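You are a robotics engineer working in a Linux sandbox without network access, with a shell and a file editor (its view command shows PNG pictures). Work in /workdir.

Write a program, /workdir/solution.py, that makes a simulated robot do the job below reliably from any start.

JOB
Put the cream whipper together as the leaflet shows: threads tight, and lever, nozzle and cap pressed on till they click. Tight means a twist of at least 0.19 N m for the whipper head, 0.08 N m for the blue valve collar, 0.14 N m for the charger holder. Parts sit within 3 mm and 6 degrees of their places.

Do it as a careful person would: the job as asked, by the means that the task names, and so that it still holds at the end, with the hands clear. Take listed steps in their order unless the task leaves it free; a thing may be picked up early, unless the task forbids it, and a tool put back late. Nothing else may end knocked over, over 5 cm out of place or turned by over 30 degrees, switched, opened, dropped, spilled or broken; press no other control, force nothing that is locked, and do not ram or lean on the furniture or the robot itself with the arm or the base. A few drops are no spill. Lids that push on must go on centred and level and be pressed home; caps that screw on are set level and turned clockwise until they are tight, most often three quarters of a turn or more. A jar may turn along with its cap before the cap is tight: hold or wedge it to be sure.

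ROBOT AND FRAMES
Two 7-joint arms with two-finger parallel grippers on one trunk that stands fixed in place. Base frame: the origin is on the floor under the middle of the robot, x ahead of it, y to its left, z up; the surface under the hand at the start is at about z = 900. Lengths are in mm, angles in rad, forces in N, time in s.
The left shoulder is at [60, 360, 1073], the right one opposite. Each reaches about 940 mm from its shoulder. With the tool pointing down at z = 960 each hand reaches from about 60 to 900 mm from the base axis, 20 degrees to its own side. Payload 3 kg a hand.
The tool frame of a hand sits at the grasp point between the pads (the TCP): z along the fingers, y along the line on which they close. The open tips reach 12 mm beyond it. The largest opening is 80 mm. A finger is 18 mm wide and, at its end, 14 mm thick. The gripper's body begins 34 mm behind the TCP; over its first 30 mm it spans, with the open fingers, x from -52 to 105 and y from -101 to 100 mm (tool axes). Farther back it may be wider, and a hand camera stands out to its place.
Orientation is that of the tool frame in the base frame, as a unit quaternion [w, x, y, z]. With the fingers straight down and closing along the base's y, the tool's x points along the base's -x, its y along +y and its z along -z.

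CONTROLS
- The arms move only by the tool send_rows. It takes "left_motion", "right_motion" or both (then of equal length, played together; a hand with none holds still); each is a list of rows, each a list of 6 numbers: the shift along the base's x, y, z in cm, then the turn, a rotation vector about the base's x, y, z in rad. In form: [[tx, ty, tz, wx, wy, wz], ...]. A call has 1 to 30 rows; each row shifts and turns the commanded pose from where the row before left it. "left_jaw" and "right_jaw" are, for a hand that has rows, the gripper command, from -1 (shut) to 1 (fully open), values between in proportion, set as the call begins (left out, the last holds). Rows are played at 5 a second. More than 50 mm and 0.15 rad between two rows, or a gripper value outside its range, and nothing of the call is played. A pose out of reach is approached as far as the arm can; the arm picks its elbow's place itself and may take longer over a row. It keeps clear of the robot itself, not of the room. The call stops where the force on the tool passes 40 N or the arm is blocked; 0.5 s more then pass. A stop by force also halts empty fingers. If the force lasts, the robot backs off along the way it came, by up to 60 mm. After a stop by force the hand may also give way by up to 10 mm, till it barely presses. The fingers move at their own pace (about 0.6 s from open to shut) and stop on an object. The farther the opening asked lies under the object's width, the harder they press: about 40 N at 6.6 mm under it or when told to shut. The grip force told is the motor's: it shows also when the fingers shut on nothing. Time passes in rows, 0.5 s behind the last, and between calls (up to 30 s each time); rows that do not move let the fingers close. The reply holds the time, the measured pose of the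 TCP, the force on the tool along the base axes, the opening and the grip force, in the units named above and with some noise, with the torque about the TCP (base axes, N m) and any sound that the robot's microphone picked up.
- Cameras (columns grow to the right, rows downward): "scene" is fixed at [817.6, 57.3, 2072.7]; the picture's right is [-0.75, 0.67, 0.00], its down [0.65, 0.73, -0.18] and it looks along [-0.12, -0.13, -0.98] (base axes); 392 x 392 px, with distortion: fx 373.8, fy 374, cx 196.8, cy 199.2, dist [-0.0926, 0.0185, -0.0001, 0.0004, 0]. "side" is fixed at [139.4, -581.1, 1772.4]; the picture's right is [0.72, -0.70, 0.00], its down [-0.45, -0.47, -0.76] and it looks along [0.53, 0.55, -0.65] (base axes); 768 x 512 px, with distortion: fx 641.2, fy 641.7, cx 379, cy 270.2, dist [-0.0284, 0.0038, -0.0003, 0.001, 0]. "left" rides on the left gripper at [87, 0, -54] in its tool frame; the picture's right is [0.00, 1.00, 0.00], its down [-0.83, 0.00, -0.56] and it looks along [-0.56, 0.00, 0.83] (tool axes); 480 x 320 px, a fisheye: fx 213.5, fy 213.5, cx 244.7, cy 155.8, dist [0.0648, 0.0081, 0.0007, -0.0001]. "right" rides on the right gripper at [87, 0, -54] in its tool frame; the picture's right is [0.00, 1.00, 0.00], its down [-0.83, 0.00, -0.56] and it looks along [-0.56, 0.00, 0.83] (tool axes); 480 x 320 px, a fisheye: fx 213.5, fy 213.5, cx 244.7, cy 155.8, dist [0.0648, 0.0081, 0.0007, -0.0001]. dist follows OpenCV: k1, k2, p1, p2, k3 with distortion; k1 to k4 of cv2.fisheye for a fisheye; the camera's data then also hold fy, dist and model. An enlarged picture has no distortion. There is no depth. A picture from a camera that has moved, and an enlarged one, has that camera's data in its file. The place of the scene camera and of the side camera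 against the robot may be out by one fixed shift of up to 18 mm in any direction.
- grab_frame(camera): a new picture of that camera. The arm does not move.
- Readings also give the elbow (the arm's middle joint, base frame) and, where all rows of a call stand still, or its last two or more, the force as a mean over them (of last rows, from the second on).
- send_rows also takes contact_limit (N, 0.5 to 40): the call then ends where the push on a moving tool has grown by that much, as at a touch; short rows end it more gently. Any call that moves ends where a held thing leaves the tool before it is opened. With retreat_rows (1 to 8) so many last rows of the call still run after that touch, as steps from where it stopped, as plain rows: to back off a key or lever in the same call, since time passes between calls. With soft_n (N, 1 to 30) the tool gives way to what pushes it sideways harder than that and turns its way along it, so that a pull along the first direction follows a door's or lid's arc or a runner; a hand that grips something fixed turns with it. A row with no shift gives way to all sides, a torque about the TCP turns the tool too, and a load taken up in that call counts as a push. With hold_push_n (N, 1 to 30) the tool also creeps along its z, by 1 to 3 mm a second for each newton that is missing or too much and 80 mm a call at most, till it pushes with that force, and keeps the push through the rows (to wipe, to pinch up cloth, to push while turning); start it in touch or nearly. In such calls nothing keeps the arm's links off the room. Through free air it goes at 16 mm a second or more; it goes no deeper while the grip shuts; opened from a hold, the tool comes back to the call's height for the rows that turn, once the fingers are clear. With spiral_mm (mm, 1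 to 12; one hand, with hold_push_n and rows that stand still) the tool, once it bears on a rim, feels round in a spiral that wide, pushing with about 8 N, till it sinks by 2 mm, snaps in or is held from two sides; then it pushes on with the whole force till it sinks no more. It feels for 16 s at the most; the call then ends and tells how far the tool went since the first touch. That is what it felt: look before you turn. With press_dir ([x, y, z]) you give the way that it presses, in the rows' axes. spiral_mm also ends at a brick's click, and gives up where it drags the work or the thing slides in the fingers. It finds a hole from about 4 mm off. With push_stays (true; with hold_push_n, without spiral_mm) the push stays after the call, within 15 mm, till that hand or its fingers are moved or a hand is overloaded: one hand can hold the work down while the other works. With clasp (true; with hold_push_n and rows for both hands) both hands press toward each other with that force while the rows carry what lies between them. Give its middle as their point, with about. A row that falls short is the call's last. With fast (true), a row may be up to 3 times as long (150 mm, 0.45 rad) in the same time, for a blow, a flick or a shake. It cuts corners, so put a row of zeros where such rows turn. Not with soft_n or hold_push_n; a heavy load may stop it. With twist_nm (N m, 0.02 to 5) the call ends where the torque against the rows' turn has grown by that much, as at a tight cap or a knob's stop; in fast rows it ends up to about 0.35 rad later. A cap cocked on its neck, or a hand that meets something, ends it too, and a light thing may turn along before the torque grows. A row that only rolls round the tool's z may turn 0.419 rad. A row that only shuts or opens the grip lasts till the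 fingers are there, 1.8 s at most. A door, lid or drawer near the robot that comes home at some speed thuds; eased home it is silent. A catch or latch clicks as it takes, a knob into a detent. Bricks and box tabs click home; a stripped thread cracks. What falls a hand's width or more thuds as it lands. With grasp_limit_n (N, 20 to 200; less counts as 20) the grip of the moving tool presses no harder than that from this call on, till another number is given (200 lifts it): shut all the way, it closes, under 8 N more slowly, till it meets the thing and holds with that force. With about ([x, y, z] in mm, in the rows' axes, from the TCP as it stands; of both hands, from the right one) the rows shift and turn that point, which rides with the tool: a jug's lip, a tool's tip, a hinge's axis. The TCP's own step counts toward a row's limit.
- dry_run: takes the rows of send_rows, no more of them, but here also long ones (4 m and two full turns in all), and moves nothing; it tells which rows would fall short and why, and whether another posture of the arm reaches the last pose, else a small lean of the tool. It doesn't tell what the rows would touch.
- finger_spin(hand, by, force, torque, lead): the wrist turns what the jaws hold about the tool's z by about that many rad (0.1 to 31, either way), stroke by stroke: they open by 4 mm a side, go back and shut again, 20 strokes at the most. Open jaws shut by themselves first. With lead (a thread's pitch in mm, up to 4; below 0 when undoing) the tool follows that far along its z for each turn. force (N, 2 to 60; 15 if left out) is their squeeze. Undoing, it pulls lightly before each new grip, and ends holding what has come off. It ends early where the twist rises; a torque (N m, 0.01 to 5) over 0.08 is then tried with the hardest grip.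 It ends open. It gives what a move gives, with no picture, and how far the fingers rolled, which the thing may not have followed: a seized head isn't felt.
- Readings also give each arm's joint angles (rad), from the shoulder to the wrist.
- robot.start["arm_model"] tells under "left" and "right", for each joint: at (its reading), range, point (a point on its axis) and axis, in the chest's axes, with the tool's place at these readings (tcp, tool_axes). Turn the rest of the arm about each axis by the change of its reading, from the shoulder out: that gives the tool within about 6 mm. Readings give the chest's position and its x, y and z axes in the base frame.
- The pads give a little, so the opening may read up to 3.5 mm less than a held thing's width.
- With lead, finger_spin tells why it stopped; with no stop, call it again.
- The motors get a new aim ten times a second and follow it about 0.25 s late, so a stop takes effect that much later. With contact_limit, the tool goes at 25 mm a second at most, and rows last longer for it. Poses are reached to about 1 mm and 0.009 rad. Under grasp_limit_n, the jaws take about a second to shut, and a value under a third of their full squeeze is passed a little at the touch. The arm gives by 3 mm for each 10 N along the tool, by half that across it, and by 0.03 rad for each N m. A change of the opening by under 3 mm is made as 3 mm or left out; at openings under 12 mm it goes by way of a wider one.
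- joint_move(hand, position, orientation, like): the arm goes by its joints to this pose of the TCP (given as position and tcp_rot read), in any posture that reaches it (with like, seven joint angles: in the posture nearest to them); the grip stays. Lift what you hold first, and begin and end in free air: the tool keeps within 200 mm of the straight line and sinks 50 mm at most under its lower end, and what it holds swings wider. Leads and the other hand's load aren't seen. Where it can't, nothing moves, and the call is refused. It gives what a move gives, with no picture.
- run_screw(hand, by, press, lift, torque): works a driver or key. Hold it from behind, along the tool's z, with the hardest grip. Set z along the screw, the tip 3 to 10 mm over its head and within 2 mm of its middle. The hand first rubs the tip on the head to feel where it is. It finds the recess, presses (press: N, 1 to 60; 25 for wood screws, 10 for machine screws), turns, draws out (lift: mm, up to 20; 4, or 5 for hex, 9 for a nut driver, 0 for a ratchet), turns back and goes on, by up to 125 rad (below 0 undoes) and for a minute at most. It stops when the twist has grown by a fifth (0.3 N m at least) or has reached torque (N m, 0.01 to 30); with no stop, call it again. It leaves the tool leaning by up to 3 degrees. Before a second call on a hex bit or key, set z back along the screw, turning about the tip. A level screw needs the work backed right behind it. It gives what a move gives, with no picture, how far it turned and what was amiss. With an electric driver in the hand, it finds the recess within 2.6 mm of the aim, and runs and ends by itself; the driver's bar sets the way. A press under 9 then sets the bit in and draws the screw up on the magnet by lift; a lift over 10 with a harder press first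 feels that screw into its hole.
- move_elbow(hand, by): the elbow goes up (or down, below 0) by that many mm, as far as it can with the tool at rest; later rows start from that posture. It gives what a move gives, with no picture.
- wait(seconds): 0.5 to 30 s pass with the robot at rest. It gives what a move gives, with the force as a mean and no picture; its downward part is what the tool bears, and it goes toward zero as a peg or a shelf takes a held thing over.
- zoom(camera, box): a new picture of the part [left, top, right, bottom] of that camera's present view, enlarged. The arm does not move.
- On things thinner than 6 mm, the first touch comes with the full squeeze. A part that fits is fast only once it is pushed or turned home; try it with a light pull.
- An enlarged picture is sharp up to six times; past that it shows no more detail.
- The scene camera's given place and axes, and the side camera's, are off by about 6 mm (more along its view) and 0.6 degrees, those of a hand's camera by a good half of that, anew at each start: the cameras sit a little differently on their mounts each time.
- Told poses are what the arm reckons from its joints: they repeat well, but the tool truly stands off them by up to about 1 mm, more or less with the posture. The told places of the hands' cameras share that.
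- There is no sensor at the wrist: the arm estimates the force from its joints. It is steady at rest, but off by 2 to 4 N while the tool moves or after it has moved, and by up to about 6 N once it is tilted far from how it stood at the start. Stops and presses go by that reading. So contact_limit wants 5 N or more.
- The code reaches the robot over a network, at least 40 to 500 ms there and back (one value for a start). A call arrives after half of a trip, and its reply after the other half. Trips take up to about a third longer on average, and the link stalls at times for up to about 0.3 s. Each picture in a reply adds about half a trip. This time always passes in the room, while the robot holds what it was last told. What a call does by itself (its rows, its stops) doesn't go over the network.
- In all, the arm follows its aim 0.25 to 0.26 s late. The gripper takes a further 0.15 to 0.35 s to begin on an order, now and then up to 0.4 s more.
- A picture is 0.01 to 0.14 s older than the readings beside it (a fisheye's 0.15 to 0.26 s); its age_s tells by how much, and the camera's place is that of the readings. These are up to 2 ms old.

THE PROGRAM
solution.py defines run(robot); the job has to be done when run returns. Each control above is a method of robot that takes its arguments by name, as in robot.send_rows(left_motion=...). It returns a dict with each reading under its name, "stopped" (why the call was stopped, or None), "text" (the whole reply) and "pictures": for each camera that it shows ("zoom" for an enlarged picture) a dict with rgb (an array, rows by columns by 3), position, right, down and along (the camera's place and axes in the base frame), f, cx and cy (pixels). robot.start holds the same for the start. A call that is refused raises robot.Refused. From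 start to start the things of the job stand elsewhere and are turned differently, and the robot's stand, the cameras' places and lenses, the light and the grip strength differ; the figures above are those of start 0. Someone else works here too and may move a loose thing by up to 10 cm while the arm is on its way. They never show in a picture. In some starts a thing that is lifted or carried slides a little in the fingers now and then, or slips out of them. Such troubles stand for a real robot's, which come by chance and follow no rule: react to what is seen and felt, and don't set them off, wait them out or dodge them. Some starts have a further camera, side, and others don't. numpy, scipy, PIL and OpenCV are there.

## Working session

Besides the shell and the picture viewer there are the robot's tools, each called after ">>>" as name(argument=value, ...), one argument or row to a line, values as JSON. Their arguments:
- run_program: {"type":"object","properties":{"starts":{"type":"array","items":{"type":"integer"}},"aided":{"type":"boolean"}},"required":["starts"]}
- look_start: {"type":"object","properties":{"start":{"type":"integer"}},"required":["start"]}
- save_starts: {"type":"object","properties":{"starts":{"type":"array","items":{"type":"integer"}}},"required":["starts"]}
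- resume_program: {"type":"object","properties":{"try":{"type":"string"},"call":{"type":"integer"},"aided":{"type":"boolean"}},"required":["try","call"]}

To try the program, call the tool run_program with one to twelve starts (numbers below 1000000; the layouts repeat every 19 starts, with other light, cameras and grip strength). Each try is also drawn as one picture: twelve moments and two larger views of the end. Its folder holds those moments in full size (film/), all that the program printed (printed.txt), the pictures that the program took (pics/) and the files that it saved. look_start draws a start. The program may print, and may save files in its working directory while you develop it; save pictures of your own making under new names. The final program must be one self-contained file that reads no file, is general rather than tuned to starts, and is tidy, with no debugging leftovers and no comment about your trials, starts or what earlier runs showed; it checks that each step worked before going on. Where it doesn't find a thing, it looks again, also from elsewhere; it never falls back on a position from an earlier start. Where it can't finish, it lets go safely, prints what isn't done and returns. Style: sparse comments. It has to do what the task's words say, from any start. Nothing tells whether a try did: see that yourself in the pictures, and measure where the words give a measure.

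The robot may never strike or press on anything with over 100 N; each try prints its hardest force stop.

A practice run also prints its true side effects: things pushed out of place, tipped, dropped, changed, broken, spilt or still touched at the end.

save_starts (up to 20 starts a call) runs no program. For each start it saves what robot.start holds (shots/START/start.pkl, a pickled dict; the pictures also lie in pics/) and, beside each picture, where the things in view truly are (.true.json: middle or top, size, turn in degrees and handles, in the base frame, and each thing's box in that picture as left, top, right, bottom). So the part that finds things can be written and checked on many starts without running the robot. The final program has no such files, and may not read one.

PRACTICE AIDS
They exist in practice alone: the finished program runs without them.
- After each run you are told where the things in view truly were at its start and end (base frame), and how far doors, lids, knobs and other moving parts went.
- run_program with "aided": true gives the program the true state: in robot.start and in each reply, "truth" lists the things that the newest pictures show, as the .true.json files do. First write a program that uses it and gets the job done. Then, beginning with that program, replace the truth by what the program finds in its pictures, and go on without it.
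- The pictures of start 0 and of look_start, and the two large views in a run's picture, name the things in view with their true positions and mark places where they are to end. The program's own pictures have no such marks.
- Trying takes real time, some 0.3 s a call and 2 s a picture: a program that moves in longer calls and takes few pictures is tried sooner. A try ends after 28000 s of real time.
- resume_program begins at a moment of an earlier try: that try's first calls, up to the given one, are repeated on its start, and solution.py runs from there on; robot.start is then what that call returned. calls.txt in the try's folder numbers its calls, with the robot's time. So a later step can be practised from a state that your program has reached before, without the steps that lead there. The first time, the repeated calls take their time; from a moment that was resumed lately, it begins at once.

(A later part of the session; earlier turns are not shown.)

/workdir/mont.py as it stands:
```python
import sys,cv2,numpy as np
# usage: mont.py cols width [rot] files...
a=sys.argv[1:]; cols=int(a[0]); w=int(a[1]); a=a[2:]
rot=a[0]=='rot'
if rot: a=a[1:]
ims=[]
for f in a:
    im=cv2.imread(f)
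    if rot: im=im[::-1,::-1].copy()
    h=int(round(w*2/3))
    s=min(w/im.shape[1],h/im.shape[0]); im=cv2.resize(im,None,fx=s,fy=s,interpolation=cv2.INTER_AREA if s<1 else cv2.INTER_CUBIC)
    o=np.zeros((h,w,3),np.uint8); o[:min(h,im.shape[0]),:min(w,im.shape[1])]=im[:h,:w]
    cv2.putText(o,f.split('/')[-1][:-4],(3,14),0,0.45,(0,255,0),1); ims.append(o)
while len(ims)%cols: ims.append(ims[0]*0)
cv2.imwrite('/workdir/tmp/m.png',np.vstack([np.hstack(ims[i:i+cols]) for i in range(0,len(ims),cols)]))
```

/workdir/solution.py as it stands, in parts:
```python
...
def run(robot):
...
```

>>> run_program(
  starts=[224,225,226,227,228,229,230,231,232,233,234,235],
)

```text
start 224: the program ran to its end; ended at 772 s after 384 calls; force stops 0; side effects: none; picture: runs/046_start224/film.png
truly, at the start (base frame, mm): whipper bottle middle [660.0, -60.0, 1033.0], turned -90.0 degrees; red gasket middle [600.0, 90.0, 969.0], turned -90.0 degrees; brass valve middle [600.0, 210.0, 977.0], turned -90.0 degrees; cream charger middle [745.0, -210.0, 997.0], turned -90.0 degrees; whipper head middle [730.0, 95.0, 982.0], turned -90.0 degrees; blue valve collar middle [730.0, 220.0, 983.0], turned -90.0 degrees; blue lever middle [601.0, -200.0, 972.0], turned -90.0 degrees; charger holder middle [745.0, -300.0, 1000.0], turned -90.0 degrees; white nozzle middle [615.0, -300.0, 986.0], turned -90.0 degrees; red nozzle cap middle [675.0, -380.0, 972.0], turned -90.0 degrees; pastry board middle [685.0, -60.0, 938.0], turned -90.0 degrees; kitchen scale tare button middle [664.0, 365.0, 919.0], slid to -0.0 (shut 0.0, open 2.0)
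truly, at the end (base frame, mm): whipper bottle middle [579.0, -22.0, 1033.0], turned -99.0 degrees; red gasket middle [579.0, -22.0, 1099.0], turned -99.0 degrees; brass valve middle [577.0, -37.0, 1125.0], turned -82.0 degrees; cream charger middle [581.0, -7.0, 1145.0], turned -54.0 degrees; whipper head middle [579.0, -22.0, 1106.0], turned 82.0 degrees; blue valve collar middle [577.0, -38.0, 1132.0], turned -81.0 degrees; blue lever middle [617.0, -28.0, 1121.0], turned 81.0 degrees; charger holder middle [581.0, -7.0, 1149.0], turned 101.0 degrees; white nozzle middle [577.0, -38.0, 1163.0], turned -9.0 degrees; red nozzle cap middle [577.0, -38.0, 1185.0], turned -24.0 degrees; kitchen scale tare button middle [664.0, 365.0, 919.0], slid to -0.0 (shut 0.0, open 2.0); silicone spatula middle [590.0, 620.0, 906.0], turned -90.0 degrees
truly, parts that move: kitchen scale tare button slides from 0 (shut) to 2 (open) mm: -0 at the start, -0 to -0 on the way, -0 at the end; dial turns from 0 (shut) to 355 (open) degrees: 0 at the start, 0 to 0 on the way, 0 at the end
gasket: in place (+0.3 mm)
head: tight at 0.44 N m (+0.7 mm)
valve: in place (+0.7 mm)
collar: tight at 0.28 N m (+0.1 mm)
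lever: clicked on (-0.9 mm)
charger: in place (+0.1 mm)
holder: it has turned in the fingers
holder: it has to be gripped from another side
holder: tight at 0.31 N m (-0.6 mm)
nozzle: clicked on (-0.3 mm)
cap: clicked on (-0.6 mm)
The whipper is assembled.

start 225: the program ran to its end; ended at 739 s after 402 calls; force stops 0; side effects: none; picture: runs/046_start225/film.png
truly, at the start (base frame, mm): whipper bottle middle [660.0, -10.0, 1033.0], turned -90.0 degrees; red gasket middle [600.0, 140.0, 969.0], turned -90.0 degrees; brass valve middle [600.0, 260.0, 977.0], turned -90.0 degrees; cream charger middle [745.0, -160.0, 997.0], turned -90.0 degrees; whipper head middle [730.0, 145.0, 982.0], turned -90.0 degrees; blue valve collar middle [730.0, 270.0, 983.0], turned -90.0 degrees; blue lever middle [601.0, -150.0, 972.0], turned -90.0 degrees; charger holder middle [745.0, -250.0, 1000.0], turned -90.0 degrees; white nozzle middle [615.0, -250.0, 986.0], turned -90.0 degrees; red nozzle cap middle [675.0, -330.0, 972.0], turned -90.0 degrees; kitchen scale tare button middle [664.0, 415.0, 919.0], slid to -0.0 (shut 0.0, open 2.0); pastry board middle [685.0, -10.0, 938.0], turned -90.0 degrees; kitchen scale middle [750.0, 470.0, 909.0], turned -90.0 degrees
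truly, at the end (base frame, mm): whipper bottle middle [579.0, 4.0, 1033.0], turned -94.0 degrees; red gasket middle [579.0, 4.0, 1099.0], turned -94.0 degrees; brass valve middle [578.0, -11.0, 1125.0], turned -95.0 degrees; cream charger middle [581.0, 19.0, 1145.0], turned -96.0 degrees; whipper head middle [579.0, 4.0, 1106.0], turned 85.0 degrees; blue valve collar middle [578.0, -12.0, 1132.0], turned -96.0 degrees; blue lever middle [617.0, 0.0, 1121.0], turned 83.0 degrees; charger holder middle [581.0, 19.0, 1149.0], turned -97.0 degrees; white nozzle middle [578.0, -12.0, 1163.0], turned -7.0 degrees; red nozzle cap middle [578.0, -12.0, 1185.0], turned -36.0 degrees; kitchen scale tare button middle [664.0, 415.0, 919.0], slid to -0.0 (shut 0.0, open 2.0)
truly, parts that move: kitchen scale tare button slides from 0 (shut) to 2 (open) mm: -0 at the start, -0 to -0 on the way, -0 at the end; dial turns from 0 (shut) to 355 (open) degrees: 0 at the start, 0 to 0 on the way, 0 at the end
gasket: in place (-0.1 mm)
head: tight at 0.35 N m (+0.4 mm)
valve: in place (+0.2 mm)
collar: tight at 0.32 N m (-0.4 mm)
lever: clicked on (-0.6 mm)
charger: in place (+0.5 mm)
holder: tight at 0.30 N m (-0.2 mm)
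nozzle: clicked on (+0.1 mm)
cap: clicked on (+0.1 mm)
The whipper is assembled.

start 226: the program ran to its end; ended at 797 s after 351 calls; force stops 0; side effects: none; picture: runs/046_start226/film.png
truly, at the start (base frame, mm): whipper bottle middle [660.0, -60.0, 1033.0], turned -90.0 degrees; red gasket middle [600.0, 90.0, 969.0], turned -90.0 degrees; brass valve middle [600.0, 210.0, 977.0], turned -90.0 degrees; cream charger middle [745.0, -210.0, 997.0], turned -90.0 degrees; whipper head middle [730.0, 95.0, 982.0], turned -90.0 degrees; blue valve collar middle [730.0, 220.0, 983.0], turned -90.0 degrees; blue lever middle [601.0, -200.0, 972.0], turned -90.0 degrees; charger holder middle [745.0, -300.0, 1000.0], turned -90.0 degrees; white nozzle middle [615.0, -300.0, 986.0], turned -90.0 degrees; red nozzle cap middle [675.0, -380.0, 972.0], turned -90.0 degrees; pastry board middle [685.0, -60.0, 938.0], turned -90.0 degrees; kitchen scale tare button middle [664.0, 365.0, 919.0], slid to -0.0 (shut 0.0, open 2.0)
truly, at the end (base frame, mm): whipper bottle middle [579.0, -26.0, 1033.0], turned -100.0 degrees; red gasket middle [579.0, -26.0, 1099.0], turned -102.0 degrees; brass valve middle [576.0, -42.0, 1125.0], turned -83.0 degrees; cream charger middle [581.0, -12.0, 1145.0], turned -54.0 degrees; whipper head middle [579.0, -26.0, 1106.0], turned 81.0 degrees; blue valve collar middle [577.0, -42.0, 1132.0], turned -84.0 degrees; blue lever middle [617.0, -32.0, 1121.0], turned 80.0 degrees; charger holder middle [581.0, -12.0, 1149.0], turned -84.0 degrees; white nozzle middle [577.0, -42.0, 1163.0], turned -10.0 degrees; red nozzle cap middle [577.0, -42.0, 1185.0], turned -25.0 degrees; kitchen scale tare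 button middle [664.0, 365.0, 919.0], slid to -0.0 (shut 0.0, open 2.0); silicone spatula middle [590.0, 620.0, 906.0], turned -90.0 degrees
truly, parts that move: kitchen scale tare button slides from 0 (shut) to 2 (open) mm: -0 at the start, -0 to -0 on the way, -0 at the end; dial turns from 0 (shut) to 355 (open) degrees: 0 at the start, 0 to 0 on the way, 0 at the end
gasket: in place (-0.4 mm)
head: tight at 1.01 N m (-0.0 mm)
valve: in place (-0.3 mm)
collar: tight at 0.37 N m (-0.9 mm)
lever: clicked on (-0.6 mm)
charger: in place (+0.4 mm)
holder: tight at 0.42 N m (-0.3 mm)
nozzle: clicked on (+0.1 mm)
cap: clicked on (+0.2 mm)
The whipper is assembled.

start 227: the program ran to its end; ended at 742 s after 365 calls; force stops 0; side effects: none; picture: runs/046_start227/film.png
truly, at the start (base frame, mm): whipper bottle middle [660.0, -110.0, 1033.0], turned -90.0 degrees; red gasket middle [600.0, 40.0, 969.0], turned -90.0 degrees; brass valve middle [600.0, 160.0, 977.0], turned -90.0 degrees; cream charger middle [745.0, -260.0, 997.0], turned -90.0 degrees; whipper head middle [730.0, 45.0, 982.0], turned -90.0 degrees; blue valve collar middle [730.0, 170.0, 983.0], turned -90.0 degrees; blue lever middle [601.0, -250.0, 972.0], turned -90.0 degrees; charger holder middle [745.0, -350.0, 1000.0], turned -90.0 degrees; white nozzle middle [615.0, -350.0, 986.0], turned -90.0 degrees; red nozzle cap middle [675.0, -430.0, 972.0], turned -90.0 degrees; kitchen scale tare button middle [664.0, 315.0, 919.0], slid to -0.0 (shut 0.0, open 2.0); pastry board middle [685.0, -110.0, 938.0], turned -90.0 degrees
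truly, at the end (base frame, mm): whipper bottle middle [579.0, -67.0, 1033.0], turned -100.0 degrees; red gasket middle [578.0, -67.0, 1099.0], turned -102.0 degrees; brass valve middle [575.0, -82.0, 1125.0], turned -87.0 degrees; cream charger middle [581.0, -52.0, 1145.0], turned -58.0 degrees; whipper head middle [579.0, -67.0, 1106.0], turned 78.0 degrees; blue valve collar middle [576.0, -82.0, 1132.0], turned -86.0 degrees; blue lever middle [616.0, -75.0, 1121.0], turned 78.0 degrees; charger holder middle [582.0, -52.0, 1149.0], turned -88.0 degrees; white nozzle middle [576.0, -82.0, 1163.0], turned -13.0 degrees; red nozzle cap middle [575.0, -82.0, 1185.0], turned -28.0 degrees; silicone spatula middle [590.0, 570.0, 906.0], turned -90.0 degrees; kitchen scale tare button middle [664.0, 315.0, 919.0], slid to -0.0 (shut 0.0, open 2.0)
truly, parts that move: kitchen scale tare button slides from 0 (shut) to 2 (open) mm: -0 at the start, -0 to -0 on the way, -0 at the end; dial turns from 0 (shut) to 355 (open) degrees: 0 at the start, 0 to 0 on the way, 0 at the end
gasket: in place (+0.1 mm)
head: tight at 0.86 N m (+0.7 mm)
valve: in place (+0.2 mm)
collar: tight at 0.39 N m (-0.3 mm)
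lever: clicked on (-0.9 mm)
charger: in place (+0.1 mm)
holder: tight at 0.38 N m (-0.6 mm)
nozzle: clicked on (-0.5 mm)
cap: clicked on (-0.3 mm)
The whipper is assembled.

start 228: the program ran to its end; ended at 768 s after 365 calls; force stops 0; side effects: none; picture: runs/046_start228/film.png
truly, at the start (base frame, mm): whipper bottle middle [660.0, 40.0, 1033.0], turned -90.0 degrees; red gasket middle [600.0, 190.0, 969.0], turned -90.0 degrees; brass valve middle [600.0, 310.0, 977.0], turned -90.0 degrees; cream charger middle [745.0, -110.0, 997.0], turned -90.0 degrees; whipper head middle [730.0, 195.0, 982.0], turned -90.0 degrees; blue valve collar middle [730.0, 320.0, 983.0], turned -90.0 degrees; blue lever middle [601.0, -100.0, 972.0], turned -90.0 degrees; charger holder middle [745.0, -200.0, 1000.0], turned -90.0 degrees; white nozzle middle [615.0, -200.0, 986.0], turned -90.0 degrees; red nozzle cap middle [675.0, -280.0, 972.0], turned -90.0 degrees; pastry board middle [685.0, 40.0, 938.0], turned -90.0 degrees; kitchen scale tare button middle [664.0, 465.0, 919.0], slid to -0.0 (shut 0.0, open 2.0)
truly, at the end (base frame, mm): whipper bottle middle [583.0, 3.0, 1033.0], turned -99.0 degrees; red gasket middle [582.0, 3.0, 1099.0], turned -96.0 degrees; brass valve middle [581.0, -12.0, 1125.0], turned -84.0 degrees; cream charger middle [585.0, 18.0, 1145.0], turned -39.0 degrees; whipper head middle [583.0, 3.0, 1106.0], turned 82.0 degrees; blue valve collar middle [580.0, -12.0, 1132.0], turned -84.0 degrees; blue lever middle [620.0, -2.0, 1121.0], turned 81.0 degrees; charger holder middle [585.0, 18.0, 1149.0], turned -84.0 degrees; white nozzle middle [580.0, -12.0, 1163.0], turned -9.0 degrees; red nozzle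 cap middle [580.0, -12.0, 1185.0], turned -24.0 degrees; kitchen scale tare button middle [664.0, 465.0, 919.0], slid to -0.0 (shut 0.0, open 2.0)
truly, parts that move: kitchen scale tare button slides from 0 (shut) to 2 (open) mm: -0 at the start, -0 to -0 on the way, -0 at the end; dial turns from 0 (shut) to 355 (open) degrees: 0 at the start, 0 to 0 on the way, 0 at the end
gasket: in place (-0.3 mm)
head: tight at 0.73 N m (+0.1 mm)
valve: in place (-0.2 mm)
collar: tight at 0.24 N m (-0.8 mm)
lever: clicked on (+0.2 mm)
charger: in place (+1.2 mm)
holder: tight at 0.44 N m (+0.6 mm)
nozzle: clicked on (+0.8 mm)
cap: clicked on (+0.9 mm)
The whipper is assembled.

start 229: the program ran to its end; ended at 701 s after 352 calls; force stops 0; side effects: none; picture: runs/046_start229/film.png
truly, at the start (base frame, mm): whipper bottle middle [660.0, -60.0, 1033.0], turned -90.0 degrees; red gasket middle [600.0, 90.0, 969.0], turned -90.0 degrees; brass valve middle [600.0, 210.0, 977.0], turned -90.0 degrees; cream charger middle [745.0, -210.0, 997.0], turned -90.0 degrees; whipper head middle [730.0, 95.0, 982.0], turned -90.0 degrees; blue valve collar middle [730.0, 220.0, 983.0], turned -90.0 degrees; blue lever middle [601.0, -200.0, 972.0], turned -90.0 degrees; charger holder middle [745.0, -300.0, 1000.0], turned -90.0 degrees; white nozzle middle [615.0, -300.0, 986.0], turned -90.0 degrees; red nozzle cap middle [675.0, -380.0, 972.0], turned -90.0 degrees; pastry board middle [685.0, -60.0, 938.0], turned -90.0 degrees
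truly, at the end (base frame, mm): whipper bottle middle [576.0, -22.0, 1033.0], turned -99.0 degrees; red gasket middle [576.0, -22.0, 1099.0], turned -97.0 degrees; brass valve middle [574.0, -38.0, 1125.0], turned -83.0 degrees; cream charger middle [578.0, -8.0, 1145.0], turned -55.0 degrees; whipper head middle [576.0, -22.0, 1106.0], turned 82.0 degrees; blue valve collar middle [574.0, -38.0, 1132.0], turned -84.0 degrees; blue lever middle [614.0, -29.0, 1121.0], turned 79.0 degrees; charger holder middle [578.0, -7.0, 1149.0], turned -85.0 degrees; white nozzle middle [574.0, -38.0, 1163.0], turned -11.0 degrees; red nozzle cap middle [573.0, -38.0, 1185.0], turned -25.0 degrees; kitchen scale tare button middle [664.0, 365.0, 919.0], slid to -0.0 (shut 0.0, open 2.0); silicone spatula middle [590.0, 620.0, 906.0], turned -90.0 degrees
truly, parts that move: kitchen scale tare button slides from 0 (shut) to 2 (open) mm: -0 at the start, -0 to -0 on the way, -0 at the end; dial turns from 0 (shut) to 355 (open) degrees: 0 at the start, 0 to 0 on the way, 0 at the end
gasket: in place (-0.1 mm)
head: tight at 0.74 N m (+0.2 mm)
valve: in place (+0.2 mm)
collar: tight at 0.34 N m (-0.4 mm)
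lever: clicked on (-0.6 mm)
charger: in place (+0.5 mm)
holder: tight at 0.43 N m (+0.0 mm)
nozzle: clicked on (-0.0 mm)
cap: clicked on (-0.0 mm)
The whipper is assembled.

start 230: the program ran to its end; ended at 752 s after 357 calls; force stops 0; side effects: none; picture: runs/046_start230/film.png
truly, at the start (base frame, mm): whipper bottle middle [660.0, -10.0, 1033.0], turned -90.0 degrees; red gasket middle [600.0, 140.0, 969.0], turned -90.0 degrees; brass valve middle [600.0, 260.0, 977.0], turned -90.0 degrees; cream charger middle [745.0, -160.0, 997.0], turned -90.0 degrees; whipper head middle [730.0, 145.0, 982.0], turned -90.0 degrees; blue valve collar middle [730.0, 270.0, 983.0], turned -90.0 degrees; blue lever middle [601.0, -150.0, 972.0], turned -90.0 degrees; charger holder middle [745.0, -250.0, 1000.0], turned -90.0 degrees; white nozzle middle [615.0, -250.0, 986.0], turned -90.0 degrees; red nozzle cap middle [675.0, -330.0, 972.0], turned -90.0 degrees; pastry board middle [685.0, -10.0, 938.0], turned -90.0 degrees
truly, at the end (base frame, mm): whipper bottle middle [579.0, 0.0, 1033.0], turned -100.0 degrees; red gasket middle [579.0, 1.0, 1099.0], turned -100.0 degrees; brass valve middle [576.0, -15.0, 1125.0], turned -86.0 degrees; cream charger middle [582.0, 15.0, 1145.0], turned -42.0 degrees; whipper head middle [579.0, 0.0, 1106.0], turned 78.0 degrees; blue valve collar middle [576.0, -15.0, 1132.0], turned -86.0 degrees; blue lever middle [616.0, -7.0, 1121.0], turned 78.0 degrees; charger holder middle [582.0, 15.0, 1149.0], turned -88.0 degrees; white nozzle middle [576.0, -15.0, 1163.0], turned -13.0 degrees; red nozzle cap middle [576.0, -15.0, 1185.0], turned -28.0 degrees; kitchen scale tare button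 middle [664.0, 415.0, 919.0], slid to -0.0 (shut 0.0, open 2.0)
truly, parts that move: kitchen scale tare button slides from 0 (shut) to 2 (open) mm: -0 at the start, -0 to -0 on the way, -0 at the end; dial turns from 0 (shut) to 355 (open) degrees: 0 at the start, 0 to 0 on the way, 0 at the end
gasket: in place (-0.4 mm)
head: tight at 0.59 N m (-0.0 mm)
valve: in place (-0.4 mm)
collar: tight at 0.24 N m (-0.6 mm)
lever: clicked on (-0.3 mm)
charger: in place (+0.4 mm)
holder: tight at 0.20 N m (-0.2 mm)
nozzle: clicked on (+0.2 mm)
cap: clicked on (+0.2 mm)
The whipper is assembled.

start 231: the program ran to its end; ended at 725 s after 356 calls; force stops 0; side effects: none; picture: runs/046_start231/film.png
truly, at the start (base frame, mm): whipper bottle middle [660.0, -60.0, 1033.0], turned -90.0 degrees; red gasket middle [600.0, 90.0, 969.0], turned -90.0 degrees; brass valve middle [600.0, 210.0, 977.0], turned -90.0 degrees; cream charger middle [745.0, -210.0, 997.0], turned -90.0 degrees; whipper head middle [730.0, 95.0, 982.0], turned -90.0 degrees; blue valve collar middle [730.0, 220.0, 983.0], turned -90.0 degrees; blue lever middle [601.0, -200.0, 972.0], turned -90.0 degrees; charger holder middle [745.0, -300.0, 1000.0], turned -90.0 degrees; white nozzle middle [615.0, -300.0, 986.0], turned -90.0 degrees; red nozzle cap middle [675.0, -380.0, 972.0], turned -90.0 degrees; pastry board middle [685.0, -60.0, 938.0], turned -90.0 degrees; kitchen scale tare button middle [664.0, 365.0, 919.0], slid to -0.0 (shut 0.0, open 2.0)
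truly, at the end (base frame, mm): whipper bottle middle [578.0, -18.0, 1033.0], turned -99.0 degrees; red gasket middle [577.0, -18.0, 1099.0], turned -101.0 degrees; brass valve middle [575.0, -33.0, 1125.0], turned -86.0 degrees; cream charger middle [580.0, -4.0, 1145.0], turned -56.0 degrees; whipper head middle [578.0, -18.0, 1106.0], turned 80.0 degrees; blue valve collar middle [575.0, -33.0, 1132.0], turned -85.0 degrees; blue lever middle [615.0, -25.0, 1121.0], turned 79.0 degrees; charger holder middle [580.0, -3.0, 1149.0], turned -86.0 degrees; white nozzle middle [575.0, -33.0, 1163.0], turned -11.0 degrees; red nozzle cap middle [575.0, -33.0, 1185.0], turned -26.0 degrees; kitchen scale tare button middle [664.0, 365.0, 919.0], slid to -0.0 (shut 0.0, open 2.0); silicone spatula middle [590.0, 620.0, 906.0], turned -90.0 degrees
truly, parts that move: kitchen scale tare button slides from 0 (shut) to 2 (open) mm: -0 at the start, -0 to -0 on the way, -0 at the end; dial turns from 0 (shut) to 355 (open) degrees: 0 at the start, 0 to 0 on the way, 0 at the end
gasket: in place (+0.8 mm)
head: tight at 0.66 N m (+1.3 mm)
valve: in place (+1.2 mm)
collar: tight at 0.22 N m (+0.4 mm)
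lever: clicked on (-0.9 mm)
charger: in place (-0.1 mm)
holder: tight at 0.46 N m (-0.7 mm)
nozzle: clicked on (-0.6 mm)
cap: clicked on (-0.2 mm)
The whipper is assembled.

start 232: the program ran to its end; ended at 843 s after 397 calls; force stops 0; side effects: none; picture: runs/046_start232/film.png
truly, at the start (base frame, mm): whipper bottle middle [710.0, -160.0, 1033.0], turned -90.0 degrees; red gasket middle [650.0, -10.0, 969.0], turned -90.0 degrees; brass valve middle [650.0, 110.0, 977.0], turned -90.0 degrees; cream charger middle [795.0, -310.0, 997.0], turned -90.0 degrees; whipper head middle [780.0, -5.0, 982.0], turned -90.0 degrees; blue valve collar middle [780.0, 120.0, 983.0], turned -90.0 degrees; blue lever middle [651.0, -300.0, 972.0], turned -90.0 degrees; charger holder middle [795.0, -400.0, 1000.0], turned -90.0 degrees; white nozzle middle [665.0, -400.0, 986.0], turned -90.0 degrees; red nozzle cap middle [725.0, -480.0, 972.0], turned -90.0 degrees
truly, at the end (base frame, mm): whipper bottle middle [628.0, -73.0, 1033.0], turned -142.0 degrees; red gasket middle [628.0, -73.0, 1099.0], turned -134.0 degrees; brass valve middle [628.0, -88.0, 1125.0], turned 46.0 degrees; cream charger middle [627.0, -58.0, 1145.0], turned -90.0 degrees; whipper head middle [628.0, -73.0, 1106.0], turned 90.0 degrees; blue valve collar middle [628.0, -88.0, 1132.0], turned -84.0 degrees; blue lever middle [666.0, -73.0, 1121.0], turned 90.0 degrees; charger holder middle [627.0, -58.0, 1149.0], turned -90.0 degrees; white nozzle middle [628.0, -88.0, 1163.0], turned 1.0 degrees; red nozzle cap middle [628.0, -88.0, 1185.0], turned -15.0 degrees; silicone spatula middle [640.0, 520.0, 906.0], turned -90.0 degrees
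truly, parts that move: kitchen scale tare button slides from 0 (shut) to 2 (open) mm: -0 at the start, -0 to -0 on the way, -0 at the end; dial turns from 0 (shut) to 355 (open) degrees: 0 at the start, 0 to 0 on the way, 0 at the end
gasket: in place (+0.3 mm)
head: tight at 0.79 N m (+0.6 mm)
valve: in place (+0.3 mm)
collar: it is no longer where it was seen
collar: tight at 0.26 N m (-0.1 mm)
lever: clicked on (-0.5 mm)
charger: in place (+0.6 mm)
holder: tight at 0.29 N m (-0.0 mm)
nozzle: clicked on (+0.2 mm)
cap: clicked on (+0.1 mm)
The whipper is assembled.

start 233: the program ran to its end; ended at 885 s after 401 calls; force stops 0; side effects: none; picture: runs/046_start233/film.png
truly, at the start (base frame, mm): whipper bottle middle [710.0, -160.0, 1033.0], turned -90.0 degrees; red gasket middle [650.0, -10.0, 969.0], turned -90.0 degrees; brass valve middle [650.0, 110.0, 977.0], turned -90.0 degrees; cream charger middle [795.0, -310.0, 997.0], turned -90.0 degrees; whipper head middle [780.0, -5.0, 982.0], turned -90.0 degrees; blue valve collar middle [780.0, 120.0, 983.0], turned -90.0 degrees; blue lever middle [651.0, -300.0, 972.0], turned -90.0 degrees; charger holder middle [795.0, -400.0, 1000.0], turned -90.0 degrees; white nozzle middle [665.0, -400.0, 986.0], turned -90.0 degrees; red nozzle cap middle [725.0, -480.0, 972.0], turned -90.0 degrees
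truly, at the end (base frame, mm): whipper bottle middle [630.0, -85.0, 1033.0], turned -170.0 degrees; red gasket middle [629.0, -85.0, 1099.0], turned -178.0 degrees; brass valve middle [629.0, -100.0, 1125.0], turned 40.0 degrees; cream charger middle [630.0, -70.0, 1145.0], turned -50.0 degrees; whipper head middle [630.0, -85.0, 1106.0], turned 86.0 degrees; blue valve collar middle [628.0, -101.0, 1132.0], turned -95.0 degrees; blue lever middle [668.0, -88.0, 1121.0], turned 86.0 degrees; charger holder middle [631.0, -70.0, 1149.0], turned -94.0 degrees; white nozzle middle [628.0, -101.0, 1163.0], turned -5.0 degrees; red nozzle cap middle [628.0, -101.0, 1185.0], turned -20.0 degrees; silicone spatula middle [640.0, 520.0, 906.0], turned -90.0 degrees
truly, parts that move: kitchen scale tare button slides from 0 (shut) to 2 (open) mm: -0 at the start, -0 to -0 on the way, -0 at the end; dial turns from 0 (shut) to 355 (open) degrees: 0 at the start, 0 to 0 on the way, 0 at the end
gasket: in place (+0.7 mm)
head: tight at 0.75 N m (+1.1 mm)
valve: in place (+0.8 mm)
collar: tight at 0.28 N m (+0.3 mm)
lever: the lever is not in the fingers
lever: clicked on (+0.5 mm)
charger: in place (+1.6 mm)
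holder: tight at 0.33 N m (+0.7 mm)
nozzle: clicked on (+1.0 mm)
cap: clicked on (+1.1 mm)
The whipper is assembled.

start 234: the program ran to its end; ended at 758 s after 350 calls; force stops 0; side effects: none; picture: runs/046_start234/film.png
truly, at the start (base frame, mm): whipper bottle middle [660.0, -60.0, 1033.0], turned -90.0 degrees; red gasket middle [600.0, 90.0, 969.0], turned -90.0 degrees; brass valve middle [600.0, 210.0, 977.0], turned -90.0 degrees; cream charger middle [745.0, -210.0, 997.0], turned -90.0 degrees; whipper head middle [730.0, 95.0, 982.0], turned -90.0 degrees; blue valve collar middle [730.0, 220.0, 983.0], turned -90.0 degrees; blue lever middle [601.0, -200.0, 972.0], turned -90.0 degrees; charger holder middle [745.0, -300.0, 1000.0], turned -90.0 degrees; white nozzle middle [615.0, -300.0, 986.0], turned -90.0 degrees; red nozzle cap middle [675.0, -380.0, 972.0], turned -90.0 degrees
truly, at the end (base frame, mm): whipper bottle middle [579.0, -25.0, 1033.0], turned -99.0 degrees; red gasket middle [579.0, -25.0, 1099.0], turned -99.0 degrees; brass valve middle [578.0, -41.0, 1125.0], turned -96.0 degrees; cream charger middle [581.0, -11.0, 1145.0], turned -53.0 degrees; whipper head middle [579.0, -25.0, 1106.0], turned 84.0 degrees; blue valve collar middle [578.0, -41.0, 1132.0], turned -96.0 degrees; blue lever middle [617.0, -30.0, 1121.0], turned 83.0 degrees; charger holder middle [581.0, -10.0, 1149.0], turned -97.0 degrees; white nozzle middle [578.0, -41.0, 1163.0], turned -8.0 degrees; red nozzle cap middle [578.0, -41.0, 1185.0], turned -23.0 degrees; kitchen scale tare button middle [664.0, 365.0, 919.0], slid to -0.0 (shut 0.0, open 2.0); silicone spatula middle [590.0, 620.0, 906.0], turned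 -90.0 degrees
truly, parts that move: kitchen scale tare button slides from 0 (shut) to 2 (open) mm: -0 at the start, -0 to -0 on the way, -0 at the end; dial turns from 0 (shut) to 355 (open) degrees: 0 at the start, 0 to 0 on the way, 0 at the end
gasket: in place (-0.1 mm)
head: tight at 0.48 N m (+0.4 mm)
valve: in place (+0.2 mm)
collar: tight at 0.30 N m (-0.2 mm)
lever: clicked on (-0.4 mm)
charger: in place (+0.7 mm)
holder: tight at 0.34 N m (+0.2 mm)
nozzle: clicked on (+0.2 mm)
cap: clicked on (+0.4 mm)
The whipper is assembled.

start 235: the program ran to its end; ended at 738 s after 354 calls; force stops 0; side effects: none; picture: runs/046_start235/film.png
truly, at the start (base frame, mm): whipper bottle middle [660.0, -60.0, 1033.0], turned -90.0 degrees; red gasket middle [600.0, 90.0, 969.0], turned -90.0 degrees; brass valve middle [600.0, 210.0, 977.0], turned -90.0 degrees; cream charger middle [745.0, -210.0, 997.0], turned -90.0 degrees; whipper head middle [730.0, 95.0, 982.0], turned -90.0 degrees; blue valve collar middle [730.0, 220.0, 983.0], turned -90.0 degrees; blue lever middle [601.0, -200.0, 972.0], turned -90.0 degrees; charger holder middle [745.0, -300.0, 1000.0], turned -90.0 degrees; white nozzle middle [615.0, -300.0, 986.0], turned -90.0 degrees; red nozzle cap middle [675.0, -380.0, 972.0], turned -90.0 degrees; pastry board middle [685.0, -60.0, 938.0], turned -90.0 degrees; kitchen scale tare button middle [664.0, 365.0, 919.0], slid to -0.0 (shut 0.0, open 2.0)
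truly, at the end (base frame, mm): whipper bottle middle [583.0, -26.0, 1033.0], turned -99.0 degrees; red gasket middle [583.0, -26.0, 1099.0], turned -97.0 degrees; brass valve middle [580.0, -41.0, 1125.0], turned -86.0 degrees; cream charger middle [586.0, -11.0, 1145.0], turned -55.0 degrees; whipper head middle [583.0, -26.0, 1106.0], turned 80.0 degrees; blue valve collar middle [580.0, -41.0, 1132.0], turned -85.0 degrees; blue lever middle [621.0, -32.0, 1121.0], turned 81.0 degrees; charger holder middle [585.0, -11.0, 1149.0], turned -85.0 degrees; white nozzle middle [580.0, -41.0, 1163.0], turned -11.0 degrees; red nozzle cap middle [580.0, -41.0, 1185.0], turned -25.0 degrees; kitchen scale tare button middle [664.0, 365.0, 919.0], slid to -0.0 (shut 0.0, open 2.0); silicone spatula middle [590.0, 620.0, 906.0], turned -90.0 degrees
truly, parts that move: kitchen scale tare button slides from 0 (shut) to 2 (open) mm: -0 at the start, -0 to -0 on the way, -0 at the end; dial turns from 0 (shut) to 355 (open) degrees: 0 at the start, 0 to 0 on the way, 0 at the end
gasket: in place (+0.2 mm)
head: tight at 0.70 N m (+0.6 mm)
valve: in place (+0.4 mm)
collar: tight at 0.26 N m (-0.1 mm)
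lever: clicked on (-0.5 mm)
charger: in place (+0.5 mm)
holder: tight at 0.39 N m (-0.0 mm)
nozzle: clicked on (+0.2 mm)
cap: clicked on (-0.0 mm)
The whipper is assembled.
```

```bash
cd /workdir; md5sum solution.py runs/046_start235/solution.py runs/045_start212/solution.py; for s in 224 232 233; do echo == $s; grep zoom runs/046_start$s/calls.txt | awk '$1>150{printf "%s:%d ", $1, $2}'; echo; done; grep -n "#" solution.py | cut -c1-140
```

```text
b7b6053e06b776676660071bf6dab4df  solution.py
b7b6053e06b776676660071bf6dab4df  runs/046_start235/solution.py
b7b6053e06b776676660071bf6dab4df  runs/045_start212/solution.py
== 224
176:339 178:343 185:359 187:364 191:378 198:393 200:397 202:402 210:418 211:420 227:448 229:453 231:458 238:470 239:471 249:491 251:496 253:502 260:515 263:520 264:520 265:521 267:527 278:549 279:550 281:555 288:569 289:570 322:651 324:655 326:662 333:674 334:676 351:705 353:709 355:716 362:729 363:730 377:754 379:758 
== 232
155:308 157:312 162:321 164:325 166:330 170:336 171:336 173:341 180:354 181:355 210:427 212:431 219:449 221:454 225:469 229:478 231:483 233:489 241:506 242:507 258:537 260:542 265:550 267:555 269:561 276:575 277:576 287:597 289:602 294:611 296:616 298:621 305:635 306:637 335:714 337:719 339:725 346:739 347:740 364:772 366:777 368:784 375:798 376:799 390:825 392:830 
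== 233
155:320 157:324 162:333 164:338 166:342 173:355 174:356 203:430 205:435 212:453 214:458 218:473 222:483 224:488 226:494 234:507 235:507 237:515 245:533 246:535 262:566 264:571 269:580 271:584 273:591 280:604 281:606 291:629 293:634 298:643 300:648 302:654 309:668 310:670 339:750 341:755 343:763 350:777 351:778 368:811 370:816 372:823 379:837 380:839 394:866 396:871 
17:# Poses are 4 x 4 matrices in mm; angles are in degrees unless they go to the robot.
128:# seat: the part's final place from the bottle's foot; rest: how far above it the part rests unfastened;
129:# entered: how far above it the part is past the rim; pinch: where it is gripped; width: its width there;
130:# gap: how much wider the jaws are on their way to it; aside: how far off its axis they shut.
131:# The soft gasket is taken by its wall, with one finger in its bore, so that it stays round.
172:# Seeing: the outlines of the known shapes are fitted to the edges in the hand cameras' pictures.
595:# Moving.
816:# The job.
822:# A hand on the head can turn this far before it meets the other hand's camera.
824:# In this grip (N) the fingers slip on a tight part before its thread could strip.
910:    # Finding things.
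1004:    # Holding the bottle.
1092:    # Picking up.
1240:    # Fitting.
```

```bash
cd /workdir; md5sum solution.py; python - <<'E'
import glob,subprocess
fs=[]
for s,calls in ((224,(253,260,264,267)),(232,(164,166,170,171)),(233,(226,234,235,237))):
    z=[int(l.split()[0]) for l in open(f'runs/046_start{s}/calls.txt') if 'zoom' in l]
    p=sorted(f for f in glob.glob(f'runs/046_start{s}/pics/*.png') if not f.split('/')[-1].startswith('000'))
    fs+=[p[z.index(c)] for c in calls]
subprocess.run(['python','mont.py','4','330',*fs])
E
```

```text
b7b6053e06b776676660071bf6dab4df  solution.py
```

View /workdir/tmp/m.png

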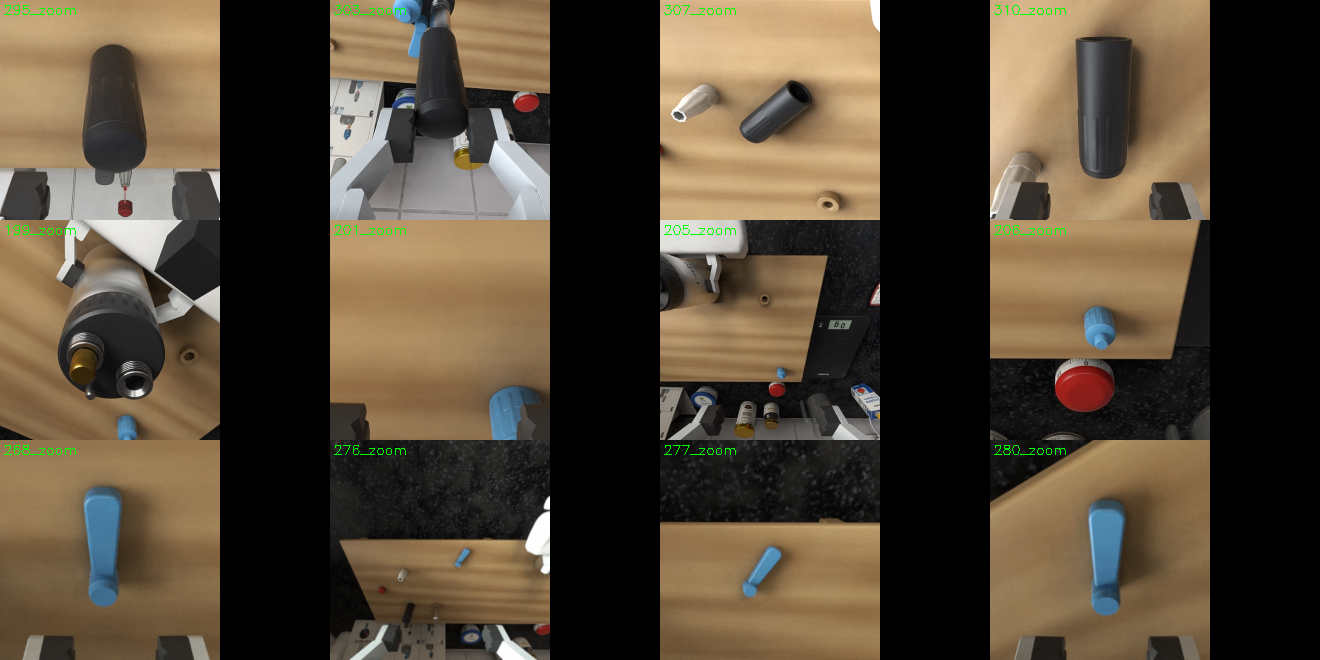

